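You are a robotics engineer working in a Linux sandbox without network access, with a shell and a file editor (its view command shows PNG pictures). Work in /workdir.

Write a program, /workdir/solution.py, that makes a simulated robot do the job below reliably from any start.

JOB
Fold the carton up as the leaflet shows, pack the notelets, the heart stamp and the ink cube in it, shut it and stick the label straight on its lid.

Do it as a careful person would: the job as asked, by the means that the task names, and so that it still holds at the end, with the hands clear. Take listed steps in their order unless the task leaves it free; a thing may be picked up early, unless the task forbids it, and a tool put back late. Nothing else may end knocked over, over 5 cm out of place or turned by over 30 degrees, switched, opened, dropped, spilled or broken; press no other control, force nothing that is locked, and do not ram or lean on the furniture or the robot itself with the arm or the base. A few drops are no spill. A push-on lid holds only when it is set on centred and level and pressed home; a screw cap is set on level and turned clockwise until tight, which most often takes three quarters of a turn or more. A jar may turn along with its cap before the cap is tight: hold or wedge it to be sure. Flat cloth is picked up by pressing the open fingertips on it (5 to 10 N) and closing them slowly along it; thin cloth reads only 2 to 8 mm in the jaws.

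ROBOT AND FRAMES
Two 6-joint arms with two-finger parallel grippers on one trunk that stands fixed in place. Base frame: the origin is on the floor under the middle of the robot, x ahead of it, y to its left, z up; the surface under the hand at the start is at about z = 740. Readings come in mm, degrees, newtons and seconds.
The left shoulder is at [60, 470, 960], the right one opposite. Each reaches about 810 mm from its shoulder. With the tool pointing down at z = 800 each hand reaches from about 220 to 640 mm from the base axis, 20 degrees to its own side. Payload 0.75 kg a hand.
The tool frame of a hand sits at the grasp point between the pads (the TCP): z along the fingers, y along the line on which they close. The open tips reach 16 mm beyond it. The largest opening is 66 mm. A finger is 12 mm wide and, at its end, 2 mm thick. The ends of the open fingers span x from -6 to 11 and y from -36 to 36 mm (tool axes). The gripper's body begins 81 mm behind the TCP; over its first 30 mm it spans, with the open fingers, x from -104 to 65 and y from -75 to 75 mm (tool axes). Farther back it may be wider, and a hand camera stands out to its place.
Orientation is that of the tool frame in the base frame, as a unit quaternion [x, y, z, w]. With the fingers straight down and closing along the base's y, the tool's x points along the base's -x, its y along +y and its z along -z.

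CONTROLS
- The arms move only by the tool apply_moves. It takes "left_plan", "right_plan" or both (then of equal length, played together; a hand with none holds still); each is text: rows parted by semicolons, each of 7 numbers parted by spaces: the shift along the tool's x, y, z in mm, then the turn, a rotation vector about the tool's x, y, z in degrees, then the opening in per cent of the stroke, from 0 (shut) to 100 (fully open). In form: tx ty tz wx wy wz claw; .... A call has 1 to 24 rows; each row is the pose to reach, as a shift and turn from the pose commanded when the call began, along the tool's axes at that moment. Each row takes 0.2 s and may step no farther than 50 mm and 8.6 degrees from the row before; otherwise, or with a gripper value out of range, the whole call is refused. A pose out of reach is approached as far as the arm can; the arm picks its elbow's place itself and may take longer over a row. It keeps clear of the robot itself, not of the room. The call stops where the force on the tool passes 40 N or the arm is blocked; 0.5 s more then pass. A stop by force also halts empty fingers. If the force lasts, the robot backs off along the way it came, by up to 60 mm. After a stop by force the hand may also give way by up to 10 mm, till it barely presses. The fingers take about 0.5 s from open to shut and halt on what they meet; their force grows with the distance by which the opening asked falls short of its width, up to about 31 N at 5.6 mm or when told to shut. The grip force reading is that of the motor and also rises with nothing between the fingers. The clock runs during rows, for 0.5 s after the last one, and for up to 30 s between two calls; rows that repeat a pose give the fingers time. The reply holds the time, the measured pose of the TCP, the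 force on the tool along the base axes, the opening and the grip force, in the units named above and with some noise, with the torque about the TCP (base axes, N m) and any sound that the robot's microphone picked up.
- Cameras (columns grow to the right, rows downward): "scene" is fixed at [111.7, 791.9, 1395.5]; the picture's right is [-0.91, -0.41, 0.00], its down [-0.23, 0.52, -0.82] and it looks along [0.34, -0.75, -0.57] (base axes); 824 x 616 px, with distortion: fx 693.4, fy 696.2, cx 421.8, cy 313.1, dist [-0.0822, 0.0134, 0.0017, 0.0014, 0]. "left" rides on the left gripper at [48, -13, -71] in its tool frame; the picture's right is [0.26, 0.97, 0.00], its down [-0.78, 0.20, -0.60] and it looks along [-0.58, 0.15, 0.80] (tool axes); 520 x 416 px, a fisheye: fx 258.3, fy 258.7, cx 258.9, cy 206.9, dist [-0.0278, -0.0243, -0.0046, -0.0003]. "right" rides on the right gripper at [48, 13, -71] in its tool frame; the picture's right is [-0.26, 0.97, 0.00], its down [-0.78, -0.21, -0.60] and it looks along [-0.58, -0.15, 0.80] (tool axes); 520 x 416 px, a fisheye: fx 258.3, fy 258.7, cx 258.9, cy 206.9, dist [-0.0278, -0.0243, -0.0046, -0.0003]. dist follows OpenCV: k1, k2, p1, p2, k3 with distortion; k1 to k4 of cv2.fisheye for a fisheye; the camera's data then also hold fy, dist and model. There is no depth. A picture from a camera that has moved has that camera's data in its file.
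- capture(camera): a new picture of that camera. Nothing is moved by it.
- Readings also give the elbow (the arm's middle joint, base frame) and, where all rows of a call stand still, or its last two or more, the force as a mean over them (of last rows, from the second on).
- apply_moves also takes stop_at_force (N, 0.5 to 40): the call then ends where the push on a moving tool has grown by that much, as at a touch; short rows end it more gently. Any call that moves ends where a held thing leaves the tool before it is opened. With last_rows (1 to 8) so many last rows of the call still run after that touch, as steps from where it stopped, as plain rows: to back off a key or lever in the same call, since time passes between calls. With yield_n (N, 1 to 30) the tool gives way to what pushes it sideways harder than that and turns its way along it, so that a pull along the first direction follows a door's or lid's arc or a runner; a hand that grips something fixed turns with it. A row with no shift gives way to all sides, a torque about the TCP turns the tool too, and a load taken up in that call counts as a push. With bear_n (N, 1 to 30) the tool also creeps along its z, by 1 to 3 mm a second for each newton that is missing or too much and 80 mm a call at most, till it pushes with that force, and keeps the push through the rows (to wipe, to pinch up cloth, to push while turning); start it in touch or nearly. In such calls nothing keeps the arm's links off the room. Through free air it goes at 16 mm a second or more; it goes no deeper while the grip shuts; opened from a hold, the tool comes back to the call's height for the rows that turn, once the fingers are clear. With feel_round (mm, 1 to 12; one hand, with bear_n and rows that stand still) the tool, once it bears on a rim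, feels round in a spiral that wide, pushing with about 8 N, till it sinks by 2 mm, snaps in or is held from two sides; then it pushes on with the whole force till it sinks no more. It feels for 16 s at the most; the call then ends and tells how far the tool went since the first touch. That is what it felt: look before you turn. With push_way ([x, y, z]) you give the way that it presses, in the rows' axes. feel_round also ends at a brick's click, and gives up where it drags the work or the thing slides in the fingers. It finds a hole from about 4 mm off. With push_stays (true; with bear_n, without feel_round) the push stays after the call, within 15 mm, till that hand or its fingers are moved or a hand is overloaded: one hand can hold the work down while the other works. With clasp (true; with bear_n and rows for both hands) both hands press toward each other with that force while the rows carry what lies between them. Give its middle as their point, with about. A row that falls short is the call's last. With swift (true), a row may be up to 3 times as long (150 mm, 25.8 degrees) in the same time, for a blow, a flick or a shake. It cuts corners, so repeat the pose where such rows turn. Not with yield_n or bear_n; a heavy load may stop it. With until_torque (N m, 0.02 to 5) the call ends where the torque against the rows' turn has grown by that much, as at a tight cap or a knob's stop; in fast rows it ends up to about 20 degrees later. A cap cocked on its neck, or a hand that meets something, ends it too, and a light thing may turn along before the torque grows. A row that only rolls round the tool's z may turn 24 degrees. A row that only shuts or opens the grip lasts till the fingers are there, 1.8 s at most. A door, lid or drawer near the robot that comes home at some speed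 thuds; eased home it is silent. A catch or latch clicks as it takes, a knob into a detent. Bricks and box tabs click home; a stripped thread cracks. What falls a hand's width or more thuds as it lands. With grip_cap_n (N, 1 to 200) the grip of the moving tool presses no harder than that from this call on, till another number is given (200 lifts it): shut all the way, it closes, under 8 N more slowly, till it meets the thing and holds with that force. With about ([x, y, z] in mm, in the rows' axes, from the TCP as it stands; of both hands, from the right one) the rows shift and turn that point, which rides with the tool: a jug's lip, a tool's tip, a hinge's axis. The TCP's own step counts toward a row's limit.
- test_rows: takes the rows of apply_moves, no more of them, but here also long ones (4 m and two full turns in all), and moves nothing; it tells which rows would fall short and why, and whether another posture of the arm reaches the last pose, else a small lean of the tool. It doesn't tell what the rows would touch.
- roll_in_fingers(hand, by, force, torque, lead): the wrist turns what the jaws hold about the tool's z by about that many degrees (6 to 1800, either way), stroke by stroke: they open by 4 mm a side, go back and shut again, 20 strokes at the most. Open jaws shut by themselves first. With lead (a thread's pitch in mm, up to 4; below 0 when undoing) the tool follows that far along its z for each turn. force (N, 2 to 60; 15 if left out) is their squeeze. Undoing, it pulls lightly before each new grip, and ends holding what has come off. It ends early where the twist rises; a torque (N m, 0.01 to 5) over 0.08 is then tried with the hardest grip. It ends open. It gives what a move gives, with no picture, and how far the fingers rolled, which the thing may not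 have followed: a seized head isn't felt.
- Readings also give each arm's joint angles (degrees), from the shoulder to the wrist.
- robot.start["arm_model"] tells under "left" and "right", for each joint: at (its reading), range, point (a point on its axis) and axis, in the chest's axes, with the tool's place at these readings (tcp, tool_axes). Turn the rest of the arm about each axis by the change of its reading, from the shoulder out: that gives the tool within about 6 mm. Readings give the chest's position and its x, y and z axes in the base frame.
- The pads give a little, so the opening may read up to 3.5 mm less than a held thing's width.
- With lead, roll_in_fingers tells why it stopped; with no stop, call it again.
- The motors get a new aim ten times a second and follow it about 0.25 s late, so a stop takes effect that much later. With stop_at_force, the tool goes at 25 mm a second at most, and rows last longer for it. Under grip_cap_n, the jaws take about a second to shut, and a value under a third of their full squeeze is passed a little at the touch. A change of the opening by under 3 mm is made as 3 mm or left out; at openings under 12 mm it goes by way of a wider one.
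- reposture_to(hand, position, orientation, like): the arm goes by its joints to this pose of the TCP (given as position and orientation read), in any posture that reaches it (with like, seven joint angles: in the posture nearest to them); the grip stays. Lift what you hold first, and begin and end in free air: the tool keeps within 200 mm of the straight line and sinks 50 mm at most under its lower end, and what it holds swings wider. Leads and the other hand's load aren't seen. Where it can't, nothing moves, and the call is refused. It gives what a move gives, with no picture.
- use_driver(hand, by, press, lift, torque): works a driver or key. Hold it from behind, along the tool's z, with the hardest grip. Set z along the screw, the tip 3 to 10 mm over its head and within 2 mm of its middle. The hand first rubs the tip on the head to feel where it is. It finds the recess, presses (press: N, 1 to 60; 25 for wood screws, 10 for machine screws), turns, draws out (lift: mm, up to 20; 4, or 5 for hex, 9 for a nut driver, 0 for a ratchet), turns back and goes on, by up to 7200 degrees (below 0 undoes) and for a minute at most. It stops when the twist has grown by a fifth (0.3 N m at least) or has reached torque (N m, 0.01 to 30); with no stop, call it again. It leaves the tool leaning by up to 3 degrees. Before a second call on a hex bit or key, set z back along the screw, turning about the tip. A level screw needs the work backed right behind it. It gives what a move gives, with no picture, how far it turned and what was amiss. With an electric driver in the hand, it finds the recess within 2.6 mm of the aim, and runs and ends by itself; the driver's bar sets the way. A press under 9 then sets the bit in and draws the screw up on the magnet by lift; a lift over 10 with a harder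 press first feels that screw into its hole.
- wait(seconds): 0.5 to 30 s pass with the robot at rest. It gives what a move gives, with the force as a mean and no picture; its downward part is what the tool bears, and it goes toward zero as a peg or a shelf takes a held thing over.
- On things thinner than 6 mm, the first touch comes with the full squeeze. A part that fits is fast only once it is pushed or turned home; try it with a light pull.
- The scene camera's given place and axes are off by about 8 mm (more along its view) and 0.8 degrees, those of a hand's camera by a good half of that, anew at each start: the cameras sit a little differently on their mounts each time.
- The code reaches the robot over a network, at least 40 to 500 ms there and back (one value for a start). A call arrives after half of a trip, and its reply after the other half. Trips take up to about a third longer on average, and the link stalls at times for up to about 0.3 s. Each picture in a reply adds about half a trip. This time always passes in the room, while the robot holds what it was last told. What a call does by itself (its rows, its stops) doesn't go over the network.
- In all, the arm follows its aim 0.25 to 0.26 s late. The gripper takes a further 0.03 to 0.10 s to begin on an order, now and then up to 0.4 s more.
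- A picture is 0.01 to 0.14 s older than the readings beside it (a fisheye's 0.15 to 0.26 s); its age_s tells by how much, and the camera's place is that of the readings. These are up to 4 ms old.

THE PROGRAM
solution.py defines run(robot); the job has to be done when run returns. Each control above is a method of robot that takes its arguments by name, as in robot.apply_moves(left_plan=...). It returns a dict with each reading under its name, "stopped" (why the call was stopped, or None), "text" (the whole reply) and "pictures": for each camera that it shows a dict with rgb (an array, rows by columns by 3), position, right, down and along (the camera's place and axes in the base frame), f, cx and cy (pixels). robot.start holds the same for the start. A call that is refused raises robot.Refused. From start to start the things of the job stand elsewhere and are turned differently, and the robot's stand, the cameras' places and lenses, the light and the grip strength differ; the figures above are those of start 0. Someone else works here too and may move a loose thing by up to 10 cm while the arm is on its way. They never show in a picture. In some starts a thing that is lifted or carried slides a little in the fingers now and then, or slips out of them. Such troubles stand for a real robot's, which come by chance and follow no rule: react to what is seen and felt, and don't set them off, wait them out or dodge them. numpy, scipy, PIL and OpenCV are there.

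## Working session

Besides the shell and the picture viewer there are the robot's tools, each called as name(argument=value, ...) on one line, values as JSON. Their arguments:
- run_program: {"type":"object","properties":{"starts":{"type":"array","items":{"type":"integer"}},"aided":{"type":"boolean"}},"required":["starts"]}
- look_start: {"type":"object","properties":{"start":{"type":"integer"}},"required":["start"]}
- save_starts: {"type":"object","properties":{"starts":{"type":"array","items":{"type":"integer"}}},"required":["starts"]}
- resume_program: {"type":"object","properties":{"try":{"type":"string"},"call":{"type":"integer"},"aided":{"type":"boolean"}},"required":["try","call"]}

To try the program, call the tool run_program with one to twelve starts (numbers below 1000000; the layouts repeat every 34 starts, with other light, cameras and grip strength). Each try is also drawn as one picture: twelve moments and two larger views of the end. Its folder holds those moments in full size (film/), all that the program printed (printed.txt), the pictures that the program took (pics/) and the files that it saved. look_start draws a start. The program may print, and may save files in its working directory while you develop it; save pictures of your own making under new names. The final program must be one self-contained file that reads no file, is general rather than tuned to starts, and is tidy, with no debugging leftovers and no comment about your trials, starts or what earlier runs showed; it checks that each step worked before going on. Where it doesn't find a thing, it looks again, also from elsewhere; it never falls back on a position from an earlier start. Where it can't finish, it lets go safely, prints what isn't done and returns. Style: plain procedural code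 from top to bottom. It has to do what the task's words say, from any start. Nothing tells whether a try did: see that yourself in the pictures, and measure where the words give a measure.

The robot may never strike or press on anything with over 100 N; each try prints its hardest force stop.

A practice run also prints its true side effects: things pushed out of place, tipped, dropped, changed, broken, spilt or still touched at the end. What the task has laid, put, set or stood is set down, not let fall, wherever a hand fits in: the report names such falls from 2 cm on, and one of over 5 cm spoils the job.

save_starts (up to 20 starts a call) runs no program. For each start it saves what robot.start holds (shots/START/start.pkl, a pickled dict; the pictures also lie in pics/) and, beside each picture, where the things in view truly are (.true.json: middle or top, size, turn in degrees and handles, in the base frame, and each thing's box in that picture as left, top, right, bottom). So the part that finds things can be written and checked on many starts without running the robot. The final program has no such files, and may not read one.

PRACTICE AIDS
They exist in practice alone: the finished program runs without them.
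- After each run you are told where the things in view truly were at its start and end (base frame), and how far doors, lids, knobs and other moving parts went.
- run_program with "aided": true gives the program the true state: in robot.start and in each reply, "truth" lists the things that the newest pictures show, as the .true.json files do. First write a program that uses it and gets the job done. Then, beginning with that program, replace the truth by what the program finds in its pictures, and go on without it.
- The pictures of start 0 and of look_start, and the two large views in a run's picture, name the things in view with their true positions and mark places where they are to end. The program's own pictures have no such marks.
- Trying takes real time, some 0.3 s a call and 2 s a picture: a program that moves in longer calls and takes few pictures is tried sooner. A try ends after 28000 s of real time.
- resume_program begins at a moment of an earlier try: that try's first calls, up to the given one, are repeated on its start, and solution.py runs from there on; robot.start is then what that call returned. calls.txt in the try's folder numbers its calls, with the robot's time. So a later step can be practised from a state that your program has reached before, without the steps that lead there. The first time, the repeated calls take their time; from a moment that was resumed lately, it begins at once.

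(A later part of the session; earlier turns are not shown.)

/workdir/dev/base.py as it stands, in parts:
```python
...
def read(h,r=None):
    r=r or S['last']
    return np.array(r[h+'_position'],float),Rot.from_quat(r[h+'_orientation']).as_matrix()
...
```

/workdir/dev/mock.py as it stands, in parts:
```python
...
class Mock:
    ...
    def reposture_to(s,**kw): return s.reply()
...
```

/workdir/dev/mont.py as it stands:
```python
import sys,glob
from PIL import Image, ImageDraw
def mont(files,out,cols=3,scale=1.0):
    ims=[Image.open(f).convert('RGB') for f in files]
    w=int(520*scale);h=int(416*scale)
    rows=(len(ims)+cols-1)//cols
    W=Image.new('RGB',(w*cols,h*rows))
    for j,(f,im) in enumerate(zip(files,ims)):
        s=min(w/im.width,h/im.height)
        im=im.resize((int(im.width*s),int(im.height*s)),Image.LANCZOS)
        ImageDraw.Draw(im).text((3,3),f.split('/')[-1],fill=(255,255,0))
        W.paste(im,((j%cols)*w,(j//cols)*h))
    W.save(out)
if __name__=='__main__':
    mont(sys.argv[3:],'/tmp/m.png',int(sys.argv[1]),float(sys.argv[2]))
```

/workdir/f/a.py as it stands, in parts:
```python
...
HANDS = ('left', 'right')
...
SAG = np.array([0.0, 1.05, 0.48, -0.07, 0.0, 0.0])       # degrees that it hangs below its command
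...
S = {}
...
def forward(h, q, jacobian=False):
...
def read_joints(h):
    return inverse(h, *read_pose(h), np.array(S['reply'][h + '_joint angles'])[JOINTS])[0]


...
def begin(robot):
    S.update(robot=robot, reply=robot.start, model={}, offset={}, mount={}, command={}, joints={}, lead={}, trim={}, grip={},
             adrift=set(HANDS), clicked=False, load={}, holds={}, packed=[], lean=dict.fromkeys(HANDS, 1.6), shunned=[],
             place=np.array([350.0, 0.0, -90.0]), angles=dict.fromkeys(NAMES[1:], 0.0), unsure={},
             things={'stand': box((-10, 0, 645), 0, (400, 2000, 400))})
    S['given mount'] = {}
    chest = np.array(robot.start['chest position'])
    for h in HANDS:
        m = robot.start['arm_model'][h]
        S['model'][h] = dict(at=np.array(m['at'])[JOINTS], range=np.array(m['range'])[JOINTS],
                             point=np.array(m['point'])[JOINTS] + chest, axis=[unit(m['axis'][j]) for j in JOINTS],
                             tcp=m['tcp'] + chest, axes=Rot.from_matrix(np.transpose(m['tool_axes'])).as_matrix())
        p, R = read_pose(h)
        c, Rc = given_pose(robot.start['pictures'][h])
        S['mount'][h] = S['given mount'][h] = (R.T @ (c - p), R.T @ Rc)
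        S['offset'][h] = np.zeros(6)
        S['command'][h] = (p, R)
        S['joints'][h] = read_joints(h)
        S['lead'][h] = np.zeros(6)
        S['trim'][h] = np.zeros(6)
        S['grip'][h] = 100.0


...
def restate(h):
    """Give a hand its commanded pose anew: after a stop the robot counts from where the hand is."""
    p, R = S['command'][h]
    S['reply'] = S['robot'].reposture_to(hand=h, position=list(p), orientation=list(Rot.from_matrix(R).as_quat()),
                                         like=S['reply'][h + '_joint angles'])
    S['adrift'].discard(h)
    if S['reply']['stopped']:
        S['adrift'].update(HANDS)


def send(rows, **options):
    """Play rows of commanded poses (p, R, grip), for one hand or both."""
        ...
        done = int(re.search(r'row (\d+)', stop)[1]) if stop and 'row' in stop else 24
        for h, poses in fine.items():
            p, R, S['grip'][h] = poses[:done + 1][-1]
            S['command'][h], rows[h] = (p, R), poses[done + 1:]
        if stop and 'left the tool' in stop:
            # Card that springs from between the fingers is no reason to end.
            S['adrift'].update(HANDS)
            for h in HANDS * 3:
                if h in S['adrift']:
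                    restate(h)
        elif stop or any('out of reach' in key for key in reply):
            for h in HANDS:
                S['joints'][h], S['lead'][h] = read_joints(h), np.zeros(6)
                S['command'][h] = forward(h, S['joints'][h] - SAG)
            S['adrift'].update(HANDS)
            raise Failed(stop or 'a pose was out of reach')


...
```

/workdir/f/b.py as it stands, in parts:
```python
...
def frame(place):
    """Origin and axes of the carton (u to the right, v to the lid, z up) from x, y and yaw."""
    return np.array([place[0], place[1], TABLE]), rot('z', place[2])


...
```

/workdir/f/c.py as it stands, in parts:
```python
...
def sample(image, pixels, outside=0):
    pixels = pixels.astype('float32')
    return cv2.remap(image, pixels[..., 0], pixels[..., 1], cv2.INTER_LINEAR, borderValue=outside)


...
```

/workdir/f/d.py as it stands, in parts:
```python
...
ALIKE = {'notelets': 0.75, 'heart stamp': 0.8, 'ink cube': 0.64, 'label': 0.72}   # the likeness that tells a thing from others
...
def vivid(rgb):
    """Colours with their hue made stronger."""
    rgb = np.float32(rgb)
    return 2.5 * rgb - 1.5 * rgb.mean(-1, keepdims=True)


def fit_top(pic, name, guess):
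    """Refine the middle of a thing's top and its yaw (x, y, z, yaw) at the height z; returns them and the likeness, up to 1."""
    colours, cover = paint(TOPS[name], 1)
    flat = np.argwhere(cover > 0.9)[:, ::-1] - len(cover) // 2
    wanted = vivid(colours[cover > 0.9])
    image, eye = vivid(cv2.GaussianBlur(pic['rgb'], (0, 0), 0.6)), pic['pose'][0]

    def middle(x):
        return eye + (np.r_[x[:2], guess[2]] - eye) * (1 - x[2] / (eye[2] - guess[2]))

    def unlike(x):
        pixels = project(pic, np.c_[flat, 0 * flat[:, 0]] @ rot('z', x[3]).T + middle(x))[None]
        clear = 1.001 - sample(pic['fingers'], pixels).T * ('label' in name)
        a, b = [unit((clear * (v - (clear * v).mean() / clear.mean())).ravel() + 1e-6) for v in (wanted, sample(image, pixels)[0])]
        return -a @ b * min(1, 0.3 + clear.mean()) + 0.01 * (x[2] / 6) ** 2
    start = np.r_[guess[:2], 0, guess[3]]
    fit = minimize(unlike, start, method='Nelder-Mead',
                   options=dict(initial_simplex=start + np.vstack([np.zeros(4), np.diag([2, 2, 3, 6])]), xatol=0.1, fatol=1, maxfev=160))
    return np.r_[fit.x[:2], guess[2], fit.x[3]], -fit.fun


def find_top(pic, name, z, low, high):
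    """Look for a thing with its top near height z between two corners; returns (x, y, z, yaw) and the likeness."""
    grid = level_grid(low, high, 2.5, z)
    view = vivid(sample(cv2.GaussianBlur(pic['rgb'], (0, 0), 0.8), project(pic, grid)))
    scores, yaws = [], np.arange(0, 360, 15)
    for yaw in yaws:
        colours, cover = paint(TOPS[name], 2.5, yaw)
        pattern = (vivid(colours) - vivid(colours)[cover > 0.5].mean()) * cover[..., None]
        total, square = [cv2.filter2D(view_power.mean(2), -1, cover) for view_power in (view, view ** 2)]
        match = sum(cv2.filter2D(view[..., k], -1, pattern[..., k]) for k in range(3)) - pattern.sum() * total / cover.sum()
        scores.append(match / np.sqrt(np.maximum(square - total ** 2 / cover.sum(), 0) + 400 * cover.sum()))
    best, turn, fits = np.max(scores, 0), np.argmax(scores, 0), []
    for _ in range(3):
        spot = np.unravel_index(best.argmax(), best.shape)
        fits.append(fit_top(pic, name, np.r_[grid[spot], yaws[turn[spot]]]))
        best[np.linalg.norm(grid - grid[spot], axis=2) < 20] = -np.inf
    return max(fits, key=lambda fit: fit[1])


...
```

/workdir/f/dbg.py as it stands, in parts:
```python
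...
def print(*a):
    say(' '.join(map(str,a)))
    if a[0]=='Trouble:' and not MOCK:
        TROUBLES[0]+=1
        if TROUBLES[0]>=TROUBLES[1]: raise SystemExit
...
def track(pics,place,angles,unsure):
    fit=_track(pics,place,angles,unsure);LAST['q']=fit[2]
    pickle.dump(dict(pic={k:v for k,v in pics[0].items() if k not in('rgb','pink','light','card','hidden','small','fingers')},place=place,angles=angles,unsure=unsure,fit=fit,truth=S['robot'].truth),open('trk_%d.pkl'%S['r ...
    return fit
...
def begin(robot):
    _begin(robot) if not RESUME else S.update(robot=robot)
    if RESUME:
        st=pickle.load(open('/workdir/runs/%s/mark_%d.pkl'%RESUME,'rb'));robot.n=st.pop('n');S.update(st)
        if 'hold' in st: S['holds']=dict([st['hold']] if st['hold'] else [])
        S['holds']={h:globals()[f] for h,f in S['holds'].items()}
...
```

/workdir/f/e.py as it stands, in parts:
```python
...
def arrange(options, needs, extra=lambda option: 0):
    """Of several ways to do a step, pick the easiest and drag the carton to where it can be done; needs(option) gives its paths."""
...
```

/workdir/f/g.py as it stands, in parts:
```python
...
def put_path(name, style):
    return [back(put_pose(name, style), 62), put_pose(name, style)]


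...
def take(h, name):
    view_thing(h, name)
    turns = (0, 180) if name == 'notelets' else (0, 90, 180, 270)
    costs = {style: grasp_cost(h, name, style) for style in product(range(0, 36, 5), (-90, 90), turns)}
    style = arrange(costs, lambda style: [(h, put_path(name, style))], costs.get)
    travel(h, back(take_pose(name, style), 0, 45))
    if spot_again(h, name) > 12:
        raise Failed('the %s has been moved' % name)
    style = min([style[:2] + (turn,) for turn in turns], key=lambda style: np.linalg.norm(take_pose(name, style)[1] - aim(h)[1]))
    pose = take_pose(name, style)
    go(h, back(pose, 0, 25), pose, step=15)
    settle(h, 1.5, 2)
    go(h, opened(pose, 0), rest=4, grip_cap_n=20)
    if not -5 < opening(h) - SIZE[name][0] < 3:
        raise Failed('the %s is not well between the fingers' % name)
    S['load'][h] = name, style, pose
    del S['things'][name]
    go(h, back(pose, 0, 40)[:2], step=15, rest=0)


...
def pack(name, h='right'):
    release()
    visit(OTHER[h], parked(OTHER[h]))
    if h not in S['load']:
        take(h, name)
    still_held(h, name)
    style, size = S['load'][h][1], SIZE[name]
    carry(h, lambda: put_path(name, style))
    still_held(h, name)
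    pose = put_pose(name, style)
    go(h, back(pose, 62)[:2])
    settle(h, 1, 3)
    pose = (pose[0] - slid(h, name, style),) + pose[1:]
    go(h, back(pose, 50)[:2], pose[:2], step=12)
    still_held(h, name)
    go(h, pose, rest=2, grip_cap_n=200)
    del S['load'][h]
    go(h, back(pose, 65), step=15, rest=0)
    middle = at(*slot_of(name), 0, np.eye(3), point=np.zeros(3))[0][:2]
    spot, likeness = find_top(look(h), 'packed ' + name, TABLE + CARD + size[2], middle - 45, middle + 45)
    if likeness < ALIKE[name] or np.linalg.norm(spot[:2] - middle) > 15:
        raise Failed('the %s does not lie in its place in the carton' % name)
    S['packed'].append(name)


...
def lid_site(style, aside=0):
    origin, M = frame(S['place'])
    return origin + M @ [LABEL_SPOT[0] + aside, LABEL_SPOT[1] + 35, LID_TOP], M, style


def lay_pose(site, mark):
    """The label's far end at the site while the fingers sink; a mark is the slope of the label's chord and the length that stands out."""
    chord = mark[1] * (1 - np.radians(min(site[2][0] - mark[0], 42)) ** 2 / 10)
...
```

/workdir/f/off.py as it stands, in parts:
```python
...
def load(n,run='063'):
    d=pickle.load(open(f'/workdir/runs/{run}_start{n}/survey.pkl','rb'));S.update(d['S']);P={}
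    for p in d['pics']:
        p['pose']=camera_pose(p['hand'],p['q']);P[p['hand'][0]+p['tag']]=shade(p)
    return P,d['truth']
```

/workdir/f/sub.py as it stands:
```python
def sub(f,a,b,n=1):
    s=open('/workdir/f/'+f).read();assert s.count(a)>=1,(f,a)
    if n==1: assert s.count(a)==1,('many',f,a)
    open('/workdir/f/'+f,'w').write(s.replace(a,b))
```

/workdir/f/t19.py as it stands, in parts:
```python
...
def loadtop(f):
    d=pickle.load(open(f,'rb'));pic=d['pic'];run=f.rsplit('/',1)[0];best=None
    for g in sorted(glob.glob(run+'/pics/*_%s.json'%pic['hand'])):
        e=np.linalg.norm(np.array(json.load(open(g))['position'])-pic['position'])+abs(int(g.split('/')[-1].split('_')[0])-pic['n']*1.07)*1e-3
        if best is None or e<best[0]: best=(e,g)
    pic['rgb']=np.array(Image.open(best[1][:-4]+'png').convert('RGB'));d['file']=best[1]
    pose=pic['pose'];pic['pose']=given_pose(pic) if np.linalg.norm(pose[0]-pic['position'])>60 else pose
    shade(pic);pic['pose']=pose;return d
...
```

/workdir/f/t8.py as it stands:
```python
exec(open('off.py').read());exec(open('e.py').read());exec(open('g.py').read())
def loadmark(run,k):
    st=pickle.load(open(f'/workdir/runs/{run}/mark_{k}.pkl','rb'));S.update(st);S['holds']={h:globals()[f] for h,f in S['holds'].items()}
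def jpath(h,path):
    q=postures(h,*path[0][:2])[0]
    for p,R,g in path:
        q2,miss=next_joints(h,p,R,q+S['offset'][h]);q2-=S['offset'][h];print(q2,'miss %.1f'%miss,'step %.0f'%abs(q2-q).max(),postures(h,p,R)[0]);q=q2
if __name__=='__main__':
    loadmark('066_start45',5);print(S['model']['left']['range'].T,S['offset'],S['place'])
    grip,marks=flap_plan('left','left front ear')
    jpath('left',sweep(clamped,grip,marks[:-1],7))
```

View /tmp/m.png

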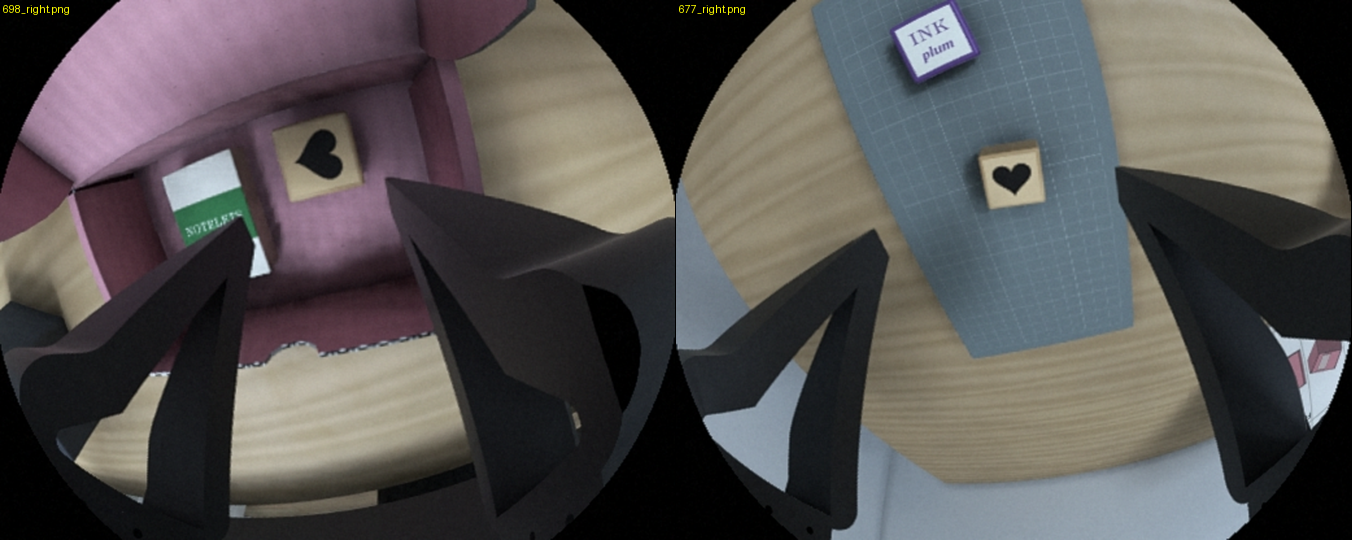

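```bash
cd /workdir/f; cat c.py; cat t19.py
```

```text
# ---------------------------------------------------------------- cameras

def given_pose(pic):
    return np.array(pic['position'], float), Rot.from_matrix(np.transpose([pic['right'], pic['down'], pic['along']])).as_matrix()


def project(pic, points, pose=None):
    """Pixels of base-frame points in a hand camera's fisheye picture."""
    c, R = pose or pic['pose']
    X, k = (points - c) @ R, pic['dist']
    r = np.hypot(X[..., 0], X[..., 1]) + 1e-9
    t = np.minimum(np.arctan2(r, X[..., 2]), 1.35)
    s = t * (1 + t ** 2 * (k[0] + t ** 2 * (k[1] + t ** 2 * (k[2] + t ** 2 * k[3])))) / r
    return np.stack([pic['f'] * X[..., 0] * s + pic['cx'], pic['fy'] * X[..., 1] * s + pic['cy']], -1)


def on_level(pic, pixels, z):
    """The points at height z that these pixels show."""
    d = (np.asarray(pixels, float) - [pic['cx'], pic['cy']]) / [pic['f'], pic['fy']]
    r, k = np.linalg.norm(d, axis=-1, keepdims=True) + 1e-9, pic['dist']
    angles = np.linspace(0, 1.35, 200)
    t = np.interp(r, angles * np.polyval([k[3], k[2], k[1], k[0], 1], angles ** 2), angles)
    c, R = pic['pose']
    rays = np.concatenate([d / r * np.sin(t), np.cos(t)], -1) @ R.T
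    return c + rays * (z - c[2]) / np.minimum(rays[..., 2:], -0.05)


def sample(image, pixels, outside=0):
    pixels = pixels.astype('float32')
    return cv2.remap(image, pixels[..., 0], pixels[..., 1], cv2.INTER_LINEAR, borderValue=outside)


def camera_pose(h, q, offset=None, mount=None):
    p, R = forward(h, q + (S['offset'][h] if offset is None else offset))
    c, Rc = mount or S['mount'][h]
    return p + R @ c, R @ Rc


def look(h):
    """A picture from a hand, once it has come to rest."""
    wait(0.5)
    pic = dict(S['robot'].capture(camera=h)['pictures'][h], hand=h)
    c, Rc = given_pose(pic)
    c0, R0 = S['given mount'][h]
    R = Rc @ R0.T
    pic['q'] = inverse(h, c - R @ c0, R, S['joints'][h])[0]
    pic['pose'] = camera_pose(h, pic['q'])
    pic['hands'] = np.vstack([body(k, read_joints(k), opening(k) / 0.66) for k in HANDS])
    return shade(pic)


def shade(pic):
    """Add to a picture how pink and how light each pixel is, where it shows card, and where the hands hide the view."""
    r, g, b = cv2.split(cv2.GaussianBlur(pic['rgb'].astype('float32'), (0, 0), 0.7))
    total = r + g + b + 30
    pic['pink'], pic['light'] = (b + 0.35 * r - 1.35 * g) / total, np.log(total)
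    wood = (g - b > 0.03 * total) & (total > 220)
    level, bright = (np.median(pic['pink'][wood]), np.median(total[wood])) if wood.sum() > 2000 else (-0.05, 450)
    near = np.zeros(total.shape, 'uint8')
    X = (pic['hands'][:, :3] - pic['pose'][0]) @ pic['pose'][1]
    for pixel, point, radius in zip(project(pic, pic['hands'][:, :3]), X, pic['hands'][:, 3]):
        if point[2] > 0.3 * np.linalg.norm(point):
            cv2.circle(near, tuple(pixel.astype(int).tolist()), int(pic['f'] * (radius + 7) / np.linalg.norm(point)), 1, -1)
    dark = (total < 0.58 * bright) & ((near > 0) & (r - g < 0.13 * total) | (r - np.minimum(g, b) < 0.05 * total)) | (total < 0.17 * bright)
    dark = cv2.morphologyEx(cv2.medianBlur(dark.astype('uint8'), 5), cv2.MORPH_OPEN, np.ones((5, 5)))
    pic['hidden'] = cv2.dilate(dark, np.ones((3, 3))).astype('float32')
    pic['fingers'] = pic['hidden'] * near
    pic['card'] = ((pic['pink'] > level + 0.055) & (r - g > np.where(r > 248, 8, 0.025 * total))).astype('float32')
    pic['small'] = [cv2.resize(m, None, fx=0.25, fy=0.25, interpolation=cv2.INTER_AREA) for m in (pic['card'] * (1 - pic['hidden']), 1 - pic['hidden'])]
    return pic


# ---------------------------------------------------------------- following the carton in pictures

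def line_points(corners, step):
    """Points along the sides of an outline, and the way that each side runs."""
    points, ways = [], []
    corners = np.array(corners, float)
    for a, b in zip(corners, np.roll(corners, -1, 0)):
        length = np.linalg.norm(b - a)
        n = int(round(length / step))
        points += [a + t * (b - a) for t in (np.arange(n) + 0.5) / max(n, 1)]
        ways += [(b - a) / length] * n
    return np.array(points), np.array(ways)


def edge_table():
    """For points on all edges of the flat blank: the place, the edge's way, the panel, and whether it is that panel's crease."""
    rows = []
    for i, name in enumerate(NAMES):
        for point, way in zip(*line_points(PANELS[name][3], 5)):
            creases = [n for n in NAMES[1:] if name in (n, PANELS[n][0]) and abs((point - PANELS[n][1]) @ PANELS[n][2]) < 0.1
                       and cv2.pointPolygonTest(np.float32(PANELS[n][3]), tuple(point), True) > -0.1]
            if creases in ([], [name]):
                rows.append([*point, CARD / 2, *way, 0, i, len(creases)])
    rows = np.array(rows)
    return rows[:, :3], rows[:, 3:6], rows[:, 6].astype(int), rows[:, 7] > 0


def panel_map():
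    """The number of the panel, from 1, at each half millimetre of the flat blank."""
    image = np.zeros((1000, 1000), 'uint8')
    for i, name in enumerate(NAMES):
        cv2.fillPoly(image, [np.round(2 * np.array(PANELS[name][3]) + 500).astype('int32')], i + 1)
    return image


def carried_by(hinge, name):
    return name is not None and (name == hinge or carried_by(hinge, PANELS[name][0]))


NAMES = list(PANELS)
EDGE_POINT, EDGE_WAY, EDGE_PANEL, EDGE_CREASE = edge_table()
PANEL_MAP = panel_map()
CARRIES = np.array([[carried_by(hinge, name) for name in NAMES] for hinge in NAMES])
RINGS = [np.array([(*(a + t * (b - a)), CARD / 2) for a, b in zip(c, np.roll(c, -1, 0)) for t in np.arange(0, 1, 30 / (np.linalg.norm(b - a) + 1))])
         for c in (np.array(panel[3], float) for panel in PANELS.values())]


def placed(place, angles):
    """The turns and shifts that take each panel from the flat blank to the base frame."""
    origin, M = frame(place)
    turns, shifts = zip(*map(fold(angles).get, NAMES))
    return M @ np.array(turns), np.array(shifts) @ M.T + origin


def cast(eye, points, turns, shifts):
    """For the rays from the eye through the points: how far before each point a panel is met (-inf if none is)."""
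    start = np.einsum('pi,pij->pj', eye - shifts, turns)[:, None]
    ways = (points - eye) @ turns
    t = (CARD / 2 - start[..., 2]) / (ways[..., 2] + 1e-9)
    spot = np.clip(2 * (start[..., :2] + t[..., None] * ways[..., :2]) + 500.5, 0, 999).astype(int)
    met = (PANEL_MAP[spot[..., 1], spot[..., 0]] == np.arange(1, len(NAMES) + 1)[:, None]) & (t > 0)
    return np.where(met, 1 - t, -np.inf).max(0) * np.linalg.norm(points - eye, axis=1)


def find_edges(pic, place, angles, reach, panels, rim_only=False):
    """Search across each visible edge of these panels: its number, point, pixel, normal, the edge found (pixels off) and its strength."""
    turns, shifts = placed(place, angles)
    bent = np.array([abs(angles.get(name, 0)) > 30 for name in NAMES])
    index = np.flatnonzero(panels[EDGE_PANEL] & (bent[EDGE_PANEL] | ~EDGE_CREASE))
    eye, panel = pic['pose'][0], EDGE_PANEL[index]
    points = np.einsum('nij,nj->ni', turns[panel], EDGE_POINT[index]) + shifts[panel]
    ways = np.einsum('nij,nj->ni', turns[panel], EDGE_WAY[index])
    across = np.cross(points - eye, ways)
    slant = np.linalg.norm(across, axis=1, keepdims=True)
    across *= 3 / slant
    seen = (cast(eye, points, turns, shifts) < 2) & (slant[:, 0] > 0.3 * np.linalg.norm(points - eye, axis=1))
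    side = np.isfinite(cast(eye, points - across, turns, shifts)) * 1.0 - np.isfinite(cast(eye, points + across, turns, shifts))
    pixels = project(pic, points)
    normals = (project(pic, points + ways) - pixels)[:, ::-1] * [1, -1]
    normals *= np.sign(((project(pic, points + across) - pixels) * normals).sum(1, keepdims=True)) / (np.linalg.norm(normals, axis=1, keepdims=True) + 1e-9)
    s = np.arange(-reach - 3, reach + 3.1, 0.5)
    line = pixels[:, None] + s[:, None] * normals[:, None]
    hidden = cv2.dilate(sample(pic['hidden'], line, 1), np.ones((1, 11)))[:, 6:-6] > 0.2
    fall, step = [cv2.filter2D(sample(pic[key], line), -1, np.r_[np.ones(4), 0, -np.ones(4)][None] / 4)[:, 6:-6] for key in ('pink', 'light')]
    within = cv2.blur(sample(pic['card'], line), (13, 1))[:, 6:-6] > 0.6
    strength = np.where(side[:, None] != 0, side[:, None] * fall / 0.05, within * abs(step) / 0.14) * ~hidden
    best = (np.tanh(strength / 2) * (1 - 0.4 * (s[6:-6] / reach) ** 2)).argmax(1)
    before, peak, after = [strength[np.arange(len(best)), np.clip(best + k, 0, len(s) - 13)] for k in (-1, 0, 1)]
    off = s[6:-6][best] + 0.5 * np.clip((after - before) / (2 * abs(2 * peak - before - after) + 1e-6), -1, 1)
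    keep = seen & ~hidden[:, hidden.shape[1] // 2] & ((side != 0) | (not rim_only))
    return [v[keep] for v in (index, points, pixels, normals, off, np.clip(peak, 0, 1))]


def overlap(pic, place, angles):
    """How well the carton's outline covers the card in a picture, from 0 to 1."""
    card, valid = pic['small']
    drawn, printed = np.zeros((2,) + card.shape, 'uint8')
    for name, ring, R, t in zip(NAMES, RINGS, *placed(place, angles)):
        corners = [np.round(4 * project(pic, ring @ R.T + t) - 6).astype('int32')]
        cv2.fillPoly(drawn, corners, 1, shift=4)
        if name == 'lid' and (pic['pose'][0] - t) @ R[:, 2] < 0:
            cv2.fillPoly(printed, corners, 1, shift=4)
    card, valid = card * (1 - printed), valid * (1 - printed)
    both = (drawn * card).sum()
    return both / ((drawn * valid).sum() + card.sum() - both + 1)


def search_place(pic, angles, near=None):
    """Find the carton anywhere in a picture; returns its place and how well it fits."""
    count, labels, stats, _ = cv2.connectedComponentsWithStats((pic['small'][0] > 0.5).astype('uint8'))
    if count < 2:
        return None, 0
    spots = on_level(pic, np.argwhere(labels == 1 + stats[1:, 4].argmax())[:, ::-1] * 4 + 1.5, TABLE + 10)[:, :2]
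    middle = np.vstack([SKIN[name] @ R.T + t for name, R, t in zip(NAMES, *placed((0, 0, 0), angles))]).mean(0)
    yaws = np.arange(-180, 180, 30) if near is None else near[2] + np.arange(-50, 51, 25)
    guesses = [np.r_[np.median(spots, 0) - (rot('z', yaw) @ middle)[:2], yaw] for yaw in yaws]
    guesses += [] if near is None else [near]
    fits = [minimize(lambda x: -overlap(pic, x, angles), g, method='Nelder-Mead',
                     options=dict(initial_simplex=g + np.vstack([np.zeros(3), np.diag([25, 25, 10])]), xatol=1.5, fatol=1, maxfev=70)) for g in guesses]
    best = min(fits, key=lambda fit: fit.fun)
    return best.x, -best.fun


def fit_carton(pics, place, angles, panels, reaches, loose=()):
    """Move the place and the hinges' angles until the edges of these panels lie on those in the pictures."""
    x0 = np.r_[place, [angles.get(name, 0.0) for name in NAMES[1:]]]
    x = x0.copy()
    doubt = np.r_[20, 20, 10, [10 if name in loose else 2 if abs(angles.get(name, 0)) > 3 else 0.7 for name in NAMES[1:]]]
    for reach in reaches:
        angles = dict(zip(NAMES[1:], x[3:]))
        turns, shifts = placed(x[:3], angles)
        pivots = np.array([R @ [*PANELS[name][1], CARD / 2] + t for name, R, t in zip(NAMES, turns, shifts)])
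        spins = np.array([R @ [PANELS[name][2][1], -PANELS[name][2][0], 0] for name, R in zip(NAMES, turns)])
        spins[0] = 0, 0, 1
        found = []
        for pic in pics:
            index, points, pixels, normals, off, strength = find_edges(pic, x[:3], angles, reach, panels)
            slope = np.stack([((project(pic, points + d) - pixels) * normals).sum(1) for d in np.eye(3)], 1)
            turn = (np.cross(spins[:, None], points - pivots[:, None]) * slope).sum(2) * CARRIES[:, EDGE_PANEL[index]]
            found.append(np.c_[slope[:, :2], np.radians(turn.T), off, strength])
        found = np.vstack(found)
        J, off, strength = found[:, :-2], found[:, -2], found[:, -1]
        move = np.zeros(len(x))
        for _ in range(5):
            weight = 0.25 * (strength > 0.4) * strength / (1 + ((off - J @ move) / max(1, reach / 3)) ** 2)
            move = np.linalg.solve(J.T * weight @ J + np.diag(doubt ** -2.0), J.T * weight @ off + (x0 - x) / doubt ** 2)
        x += move
    good = (strength > 0.5) & (abs(off) < 2)
    return x[:3], dict(zip(NAMES[1:], x[3:])), good.sum() / max(len(good), 60)


def scan_hinge(pics, place, angles, hinge, low, high):
    """The angle of one hinge, within limits, at which its panels fit the pictures best."""
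    def merit(angle):
        trial = {**angles, hinge: angle}
        edges = sum((find_edges(pic, place, trial, 1.5, CARRIES[NAMES.index(hinge)])[5] - 0.7).sum() for pic in pics)
        return edges + 150 * sum(overlap(pic, place, trial) for pic in pics) - abs(angle - angles.get(hinge, 0)) / 15
    return max(np.arange(low, high + 1, 2.5), key=merit)


def track(pics, place, angles, open_hinges):
    """The carton's place and angles from pictures; open_hinges gives limits for the angles that are not known well."""
    firm = ~CARRIES[[NAMES.index(name) for name in open_hinges]].any(0)
    place, angles, _ = fit_carton(pics, place, angles, firm, (12, 8, 4))
    for name, (low, high) in open_hinges.items():
        angles[name] = scan_hinge(pics, place, angles, name, low, high)
    return fit_carton(pics, place, angles, np.ones(len(NAMES), bool), (7, 5, 3, 3), open_hinges)


def fit_rim(pic, place):
    """Fit the camera's pose to the flat blank's rim and keep the edges found with the picture; True if it fits."""
    origin, M = frame(place)
    for reach in (20, 14, 8, 4, 3):
        _, points, pixels, normals, off, strength = find_edges(pic, place, {}, reach, np.ones(len(NAMES), bool), rim_only=True)
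        points, pixels, normals = [v[strength > 0.6] for v in (points + [0, 0, 0.45], pixels + off[:, None] * normals, normals)]
        if len(points) < 70:
            return False
        c, R = pic['pose']

        def misses(x):
            return np.r_[((project(pic, points, (c + x[:3], from_vec(x[3:] / 2) @ R)) - pixels) * normals).sum(1), x * reach * 0.01]
        fit = least_squares(misses, np.zeros(6), loss='cauchy', f_scale=max(0.5, reach / 5))
        pic['pose'] = c + fit.x[:3], from_vec(fit.x[3:] / 2) @ R
    pic['rim'] = ((points - origin) @ M, pixels, normals)
    return np.median(abs(fit.fun[:-6])) < 0.7 and overlap(pic, place, {}) > 0.5


def calibrate(groups):
    """Fit the joints' offsets and the cameras' mounts to groups (place, pictures) of the flat blank; returns the last place and the misfit."""
    def unpack(x, h):
        c, R = S['given mount'][h]
        x = x[12 * HANDS.index(h):]
        return x[:6], (c + x[6:9], from_vec(x[9:12]) @ R)

    def misses(x):
        out = [x[:24] * np.tile([0.5] * 6 + [0.25] * 3 + [2.0] * 3, 2)]
        for place, (_, pics) in zip(x[24:].reshape(-1, 3), groups):
            origin, M = frame(place)
            for pic in pics:
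                local, pixels, normals = pic['rim']
                pose = camera_pose(pic['hand'], pic['q'], *unpack(x, pic['hand']))
                out.append(0.5 * ((project(pic, local @ M.T + origin, pose) - pixels) * normals).sum(1))
        return out
    x = least_squares(lambda x: np.concatenate(misses(x)), np.concatenate([np.zeros(24)] + [place for place, _ in groups]), loss='soft_l1').x
    for h in HANDS:
        S['offset'][h], S['mount'][h] = unpack(x, h)
    return x[-3:], max(2 * np.median(abs(pixels)) for pixels in misses(x)[1:])
exec(open("t8.py").read().rsplit("if __name__",1)[0])
from PIL import Image
import json
def loadtop(f):
    d=pickle.load(open(f,'rb'));pic=d['pic'];run=f.rsplit('/',1)[0];best=None
    for g in sorted(glob.glob(run+'/pics/*_%s.json'%pic['hand'])):
        e=np.linalg.norm(np.array(json.load(open(g))['position'])-pic['position'])+abs(int(g.split('/')[-1].split('_')[0])-pic['n']*1.07)*1e-3
        if best is None or e<best[0]: best=(e,g)
    pic['rgb']=np.array(Image.open(best[1][:-4]+'png').convert('RGB'));d['file']=best[1]
    pose=pic['pose'];pic['pose']=given_pose(pic) if np.linalg.norm(pose[0]-pic['position'])>60 else pose
    shade(pic);pic['pose']=pose;return d
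if __name__=='__main__':
  for run in sys.argv[1:]:
    for f in sorted(glob.glob(f'/workdir/runs/{run}/top_*.pkl'),key=lambda f:int(f.split('_')[-2])):
        if int(f.split('_')[-2])<50: continue
        d=loadtop(f);r=find_top(d['pic'],*d['args'])
        print(run,f.split('/')[-1],d['args'][0],'z %.0f'%d['args'][1],'%.2f -> %.2f'%(d['r'][1],r[1]),r[0]-d['r'][0],d['file'].split('/')[-1])
```

```bash
cd /workdir/f; cat > t24.py <<'E'
exec(open("t19.py").read().rsplit("if __name__",1)[0])
def cardcol(run,h):
    cols=[]
    for g in sorted(glob.glob(run+'/pics/0[0-4]*_%s.png'%h))[1:6]:
        rgb=np.array(Image.open(g).convert('RGB')).astype('float32');r,gg,b=cv2.split(rgb);total=r+gg+b+30
        pink=(b+.35*r-1.35*gg)/total;wood=(gg-b>.03*total)&(total>220);level=np.median(pink[wood])
        card=(pink>level+.055)&(r-gg>.025*total)&(total>200)
        cols.append(np.r_[np.median(rgb[card],0),np.median(rgb[wood],0)])
    return np.array(cols)
if __name__=='__main__':
  for run in sorted(glob.glob('/workdir/runs/07[78]_*')):
    print(run[-8:],*['%s card %s wood %s'%(h[0],np.round(np.median(c[:,:3]/c[:,:3].mean(1,keepdims=True),0)*100),np.round(np.median(c[:,3:]/c[:,3:].mean(1,keepdims=True),0)*100)) for h in HANDS for c in [cardcol(run,h)]])
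E
python3 t24.py
```

```text
start105 l card [116.  89.  94.] wood [117. 103.  80.] r card [117.  89.  94.] wood [118. 102.  79.]
start106 l card [115.  87.  97.] wood [116. 101.  83.] r card [119.  87.  94.] wood [119. 101.  80.]
start107 l card [112.  88. 100.] wood [113. 103.  85.] r card [121.  87.  92.] wood [122. 101.  78.]
start109 l card [115.  88.  97.] wood [116. 101.  83.] r card [116.  90.  94.] wood [118. 103.  79.]
start110 l card [121.  90.  89.] wood [121. 104.  75.] r card [123.  89.  88.] wood [122. 103.  75.]
start111 l card [116.  88.  97.] wood [116. 101.  83.] r card [115.  87.  98.] wood [116. 100.  84.]
start116 l card [115.  88.  97.] wood [116. 102.  82.] r card [115.  89.  97.] wood [115. 103.  82.]
start117 l card [119.  88.  94.] wood [119. 101.  80.] r card [112.  91.  97.] wood [120. 100.  80.]
start120 l card [115.  90.  96.] wood [117. 102.  81.] r card [109.  94.  97.] wood [119. 102.  80.]
start121 l card [118.  89.  93.] wood [119. 103.  79.] r card [118.  90.  92.] wood [120. 103.  78.]
start122 l card [119.  89.  92.] wood [120. 102.  78.] r card [118.  90.  93.] wood [118. 103.  79.]
start124 l card [119.  89.  91.] wood [123. 101.  76.] r card [117.  89.  94.] wood [118. 102.  79.]
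start136 l card [116.  88.  96.] wood [117. 102.  82.] r card [113.  90.  97.] wood [117. 102.  81.]
start137 l card [120.  89.  91.] wood [120. 102.  78.] r card [117.  89.  94.] wood [120. 102.  78.]
start138 l card [117.  87.  96.] wood [118. 101.  81.] r card [108.  89. 104.] wood [109. 103.  87.]
start142 l card [118.  88.  93.] wood [119. 102.  79.] r card [115.  89.  96.] wood [116. 102.  82.]
start146 l card [118.  88.  93.] wood [119. 102.  79.] r card [119.  89.  92.] wood [119. 103.  78.]
start147 l card [115.  89.  95.] wood [116. 103.  81.] r card [114.  89.  97.] wood [114. 103.  83.]
start148 l card [115.  88.  97.] wood [116. 102.  82.] r card [114.  88.  98.] wood [115. 102.  83.]
start149 l card [121.  88.  91.] wood [122. 102.  77.] r card [122.  88.  90.] wood [124. 101.  75.]
start152 l card [115.  88.  97.] wood [116. 102.  82.] r card [116.  88.  96.] wood [117. 102.  81.]
start153 l card [116.  89.  95.] wood [117. 102.  81.] r card [116.  89.  95.] wood [118. 102.  81.]
start157 l card [112.  88. 100.] wood [112. 102.  86.] r card [115.  89.  96.] wood [117. 101.  82.]
start159 l card [119.  89.  93.] wood [120. 103.  78.] r card [117.  88.  95.] wood [118. 103.  79.]
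```

```bash
cd /workdir/f; cat > t25.py <<'E'
exec(open("t24.py").read().rsplit("if __name__",1)[0])
def gain(run,h):
    g=sorted(glob.glob(run+'/pics/0[0-4]*_%s.png'%h))[1]
    rgb=np.array(Image.open(g).convert('RGB')).astype('float32');r,gg,b=cv2.split(rgb);total=r+gg+b+30
    wood=(gg-b>.03*total)&(total>220);c=np.median(rgb[wood],0)
    return np.array([1.18,1.02,.8])*c.mean()/c
for run in sys.argv[1:]:
    run='/workdir/runs/'+run;G={h:gain(run,h) for h in HANDS};out=[]
    for f in sorted(glob.glob(f'{run}/top_*.pkl'),key=lambda f:int(f.split('_')[-2])):
        d=loadtop(f);pic=d['pic']
        if np.ptp(np.array(d['args'][3])-d['args'][2])==0 and False: continue
        pic['rgb']=pic['rgb']*G[pic['hand']].astype('float32')
        r=find_top(pic,*d['args'])
        out.append('%s %.0f>%.0f%s'%(''.join(w[:2] for w in d['args'][0].split()),100*d['r'][1],100*r[1],'*' if np.linalg.norm(r[0][:2]-d['r'][0][:2])>3 else ''))
    print(run[-3:],np.round(G['left']*100),np.round(G['right']*100),' '.join(out))
E
time (OMP_NUM_THREADS=1 python3 t25.py 078_start138 078_start149 078_start147 & OMP_NUM_THREADS=1 python3 t25.py 078_start157 077_start107 077_start110; wait)
```

```text
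157 [105. 100.  93.] [101. 101.  98.] hest 92>92 incu 83>81 no 94>93 la 81>78 no 97>96 no 94>93 no 78>77 pano 90>90 incu 91>90 incu 94>92 incu 81>79 paincu 84>82 hest 94>95 hest 95>95 hest 81>81 pahest 91>92
107 [105.  99.  94.] [ 97. 101. 104.] hest 95>94 incu 81>86 no 92>95 la 82>85 no 93>96 no 94>96 no 67>70 no 87>92 incu 87>92 incu 87>92 incu 70>76 incu 67>74 hest 96>95 hest 96>95 hest 82>81 hest 92>91 la 81>90 la 79>86 pela 84>89 pela 70>83 pela 74>81
110 [ 98.  98. 106.] [ 96.  99. 108.] hest 95>93 incu 75>86 no 89>95 la 85>87 no 91>97 no 89>94 no 68>73 no 84>91 incu 81>90 incu 80>91 incu 70>81 incu 68>81 hest 96>95 hest 97>96 hest 82>80 hest 94>93 la 88>91 la 90>87 pela 77>87 pela 83>83
138 [101. 101.  97.] [108.  99.  91.] hest 85>94 incu 84>88 no 90>94 la 89>90 no 93>97 no 87>89 no 92>95 no 90>93 no 77>76 pano 77>81 hest 86>95 hest 85>94 hest 77>85 pahest 78>87 hest 80>88 hest 84>91 hest 71>71* hest 82>90 hest 83>91 hest 87>92 hest 83>91 hest 87>92 hest 84>91 hest 82>90
149 [ 98. 100. 103.] [ 95. 100. 108.] hest 95>92 incu 81>88 no 92>96 la 89>86 no 92>96 no 92>96 no 68>74 pano 86>89 hest 96>93 hest 96>93 hest 92>91 pahest 94>92 incu 85>92 incu 83>92 incu 23>30 paincu 76>81 la 92>91 la 91>90 pela 80>88 pela 83>84
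147 [103.  99.  97.] [103.  99.  97.] hest 91>93 incu 84>83 no 95>95 la 88>87 no 97>96 no 96>95 no 75>73 pano 94>94 incu 92>91 incu 93>92 incu 82>80 paincu 85>84 hest 94>95 hest 94>96 hest 73>74 pahest 88>90 la 91>91 la 90>90 pela 85>86 pela 83>86
real	0m29.053s
user	0m52.451s
sys	0m0.589s
```

```bash
cd /workdir/f; mkdir -p old/v078; cp a.py b.py c.py d.py e.py g.py dbg.py old/v078/; cat > /tmp/ed.py <<'E'
from sub import sub
# white balance
sub('a.py', "shunned=[],\n", "shunned=[], tint={},\n")
sub('c.py', """    near = np.zeros(total.shape, 'uint8')
""", """    tint = S['tint'].setdefault(pic['hand'], np.median(pic['rgb'][wood], 0) / WOOD if wood.any() else np.ones(3))
    pic['balanced'] = np.float32(pic['rgb'] * tint.mean() / tint)
    near = np.zeros(total.shape, 'uint8')
""")
sub('c.py', """# ---------------------------------------------------------------- cameras

""", """# ---------------------------------------------------------------- cameras

WOOD = np.array([118, 102, 80])   # the table's colour, which tells a camera's tint


""")
sub('c.py', '"""Add to a picture how pink and how light each pixel is, where it shows card, and where the hands hide the view."""',
    '"""Add to a picture its colours without the tint, how pink and light it is, where it shows card, and where the hands hide the view."""')
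sub('d.py', "vivid(cv2.GaussianBlur(pic['rgb'], (0, 0), 0.6))", "vivid(cv2.GaussianBlur(pic['balanced'], (0, 0), 0.6))")
sub('d.py', "sample(cv2.GaussianBlur(pic['rgb'], (0, 0), 0.8)", "sample(cv2.GaussianBlur(pic['balanced'], (0, 0), 0.8)")
s=open('dbg.py').read().replace("not in('rgb',","not in('rgb','balanced',").replace("S.update(st)\n","S.update(st);S.setdefault('tint',{})\n");open('dbg.py','w').write(s)
# restate
sub('a.py', """    S['reply'] = S['robot'].reposture_to(hand=h, position=list(p), orientation=list(Rot.from_matrix(R).as_quat()),
                                         like=S['reply'][h + '_joint angles'])
    S['adrift'].discard(h)
""", """    try:
        S['reply'] = S['robot'].reposture_to(hand=h, position=list(p), orientation=list(Rot.from_matrix(R).as_quat()),
                                             like=S['reply'][h + '_joint angles'])
    except S['robot'].Refused:
        return
    S['adrift'].discard(h)
""")
sub('a.py', """                if h in S['adrift']:
                    restate(h)
""", """                if h in S['adrift']:
                    restate(h)
            for h in list(S['adrift']):
                wanted, S['command'][h] = S['command'][h], forward(h, read_joints(h) - SAG)
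                send({h: [wanted + (S['grip'][h],)]})
""")
# packing
sub('g.py', """    style = arrange(costs, lambda style: [(h, put_path(name, style))], costs.get)
""", """    origin, M = frame(S['place'])
    if all(abs((S['things'][name][0] - origin) @ M[:, :2]) < (70, 45)):
        style = min(costs, key=costs.get)   # it lies askew in the carton and would move along with that
    else:
        style = arrange(costs, lambda style: [(h, put_path(name, style))], costs.get)
""")
sub('g.py', "if likeness < ALIKE[name] or np.linalg.norm(spot[:2] - middle) > 15:", "if likeness < 0.6 or np.linalg.norm(spot[:2] - middle) > 15:")
E
python3 /tmp/ed.py; cat t22.py; cat t8.py | head -30; python3 - <<'E'
import sys;sys.argv=['x']
exec(open("/workdir/f/t19.py").read().rsplit("if __name__",1)[0])
for f in glob.glob('/workdir/runs/078_start149/top_*_ink.pkl'):
    d=pickle.load(open(f,'rb'))
    if d['r'][1]<.5:
        S['tint']={};print(loadtop(f)['file'],d['r'],d['args'])
E
```

```text
exec(open("t8.py").read().rsplit("if __name__",1)[0])
for run,n,h in [('078_start136',644,'left'),('078_start137',626,'left'),('078_start159',627,'left'),('078_start152',706,'left'),('078_start147',643,'left'),('078_start153',619,'left'),('078_start148',661,'right'),('077_start116',728,'right')]:
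    loadmark(run,19);d=pickle.load(open(f'/workdir/runs/{run}/trk_{n}.pkl','rb'));S['place'],S['angles']=d['fit'][:2]
    P=shut_paths(h);q=postures(h,*P[0][1][:2])[0];Q=[];gaps=[]
    o=OTHER[h];S['joints'][o]=postures(o,*on_side(o)[:2])[0];S['grip'][o]=9
    for p,R,g in P[1]:
        q2,miss=next_joints(h,p,R,q+S['offset'][h]);q=q2-S['offset'][h];Q.append(q);gaps.append(apart(h,body(h,q,g)))
    Q=np.array(Q);print(run,S['place'],'lid %.0f tuck %.0f'%(S['angles']['lid'],S['angles']['tuck']),'off',S['offset'][h]);print('   q0',Q[0],'qend',Q[-1],'max step',abs(np.diff(Q,axis=0)).max(0),'min q5 %.0f'%Q[:,4].min(),'gap %.0f'%min(gaps))
print(S['model']['left']['range'].T)
exec(open('off.py').read());exec(open('e.py').read());exec(open('g.py').read())
def loadmark(run,k):
    st=pickle.load(open(f'/workdir/runs/{run}/mark_{k}.pkl','rb'));S.update(st);S['holds']={h:globals()[f] for h,f in S['holds'].items()}
def jpath(h,path):
    q=postures(h,*path[0][:2])[0]
    for p,R,g in path:
        q2,miss=next_joints(h,p,R,q+S['offset'][h]);q2-=S['offset'][h];print(q2,'miss %.1f'%miss,'step %.0f'%abs(q2-q).max(),postures(h,p,R)[0]);q=q2
if __name__=='__main__':
    loadmark('066_start45',5);print(S['model']['left']['range'].T,S['offset'],S['place'])
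    grip,marks=flap_plan('left','left front ear')
    jpath('left',sweep(clamped,grip,marks[:-1],7))
/workdir/runs/078_start149/pics/705_right.json (array([404.1, -33.3, 822.6, 196.7]), np.float64(0.22822445639377953)) ('ink cube', np.float64(822.6499609039597), array([326.9, -80.5]), array([406.9,  -0.5]))Traceback (most recent call last):
  File "/tmp/ed.py", line 1, in <module>
    from sub import sub
ModuleNotFoundError: No module named 'sub'
```

```bash
cd /workdir/f; PYTHONPATH=/workdir/f python3 /tmp/ed.py; cat off.py | head; cd ../runs/078_start149; ls pics | grep right.png | tail -22 | tr '\n' ' '; grep "slid\|top " log.txt | sed "s/[][']//g" | sed -E 's/  +/ /g' | cut -c1-100 | tail -22; python3 /workdir/dev/mont.py 3 1 pics/69[0-9]_right.png pics/70*_right.png pics/71[0-5]_right.png
```

```text
import pickle,glob,time,sys
exec(''.join(open('/workdir/f/'+f).read() for f in ('a.py','b.py','c.py','d.py')))
np.set_printoptions(precision=1,suppress=True,linewidth=220)
def draw(pic,place,angles,k=2):
    im=cv2.resize(pic['rgb'][...,::-1],None,fx=k,fy=k,interpolation=cv2.INTER_CUBIC)
    i,P,px,n,off,st=find_edges(pic,place,angles,3,np.ones(len(NAMES),bool))
    for p,o,s in zip(px,off,st): cv2.circle(im,tuple(int(round(v)) for v in (p+.5)*k-.5),1,(0,255,0) if s>.5 and abs(o)<2 else (255,0,0),-1)
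    return im
def sheet(ims,cols):
    ims=list(ims)+[ims[0]*0]*(-len(ims)%cols)
528_right.png 532_right.png 543_right.png 546_right.png 564_right.png 610_right.png 638_right.png 642_right.png 655_right.png 660_right.png 664_right.png 667_right.png 681_right.png 686_right.png 690_right.png 693_right.png 705_right.png 710_right.png 745_right.png 769_right.png 775_right.png 790_right.png  top heart stamp 305.3 -307.8 768. 180.7 0.95 4 true 
 top ink cube 330.9 -384.7 765. 193.7 0.81 4 true 
 top label 341.2 418.7 815.5 240. 0.89 8 true 
 top notelets 298.4 -217. 764. 12.3 0.92 583 true 
 top notelets 298.5 -217.9 764. 12.4 0.92 586 true 
 top notelets 366.8 16. 823.2 107.8 0.68 599 true 
 slid (5, 90, 180) 1.2 0.4 -0. 0.68
 top packed notelets 372.2 18.7 759.5 107.9 0.86 604 true 
 top heart stamp 302.1 -307. 768. 181.6 0.96 608 true 
 top heart stamp 302.4 -307.3 768. 181.3 0.96 611 true 
 top heart stamp 387.3 -32.2 822.7 287.9 0.92 624 true 
 slid (15, 90, 0) 0. 0. 0. 0.92
 top packed heart stamp 401.9 -28.6 763.5 287.3 0.94 629 true 
 top ink cube 329.1 -383.9 765. 194.6 0.85 633 true 
 top ink cube 329.3 -384.3 765. 194.3 0.83 636 true 
 top ink cube 404.1 -33.3 822.6 196.7 0.23 648 true 
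 slid (0, 90, 0) 0. 0. 0. 0.23
 top packed ink cube 365.9 -38.7 760.5 108. 0.76 653 true 
 top label 340.3 419.6 815.5 239.9 0.92 684 true 
 top label 339.6 420.6 815.5 240.3 0.91 700 true 
 top peeled label -0.5 25.2 0. -0.1 0.80 710 true 
 top peeled label 340. 92.1 790.5 289.2 0.83 754 true 
```

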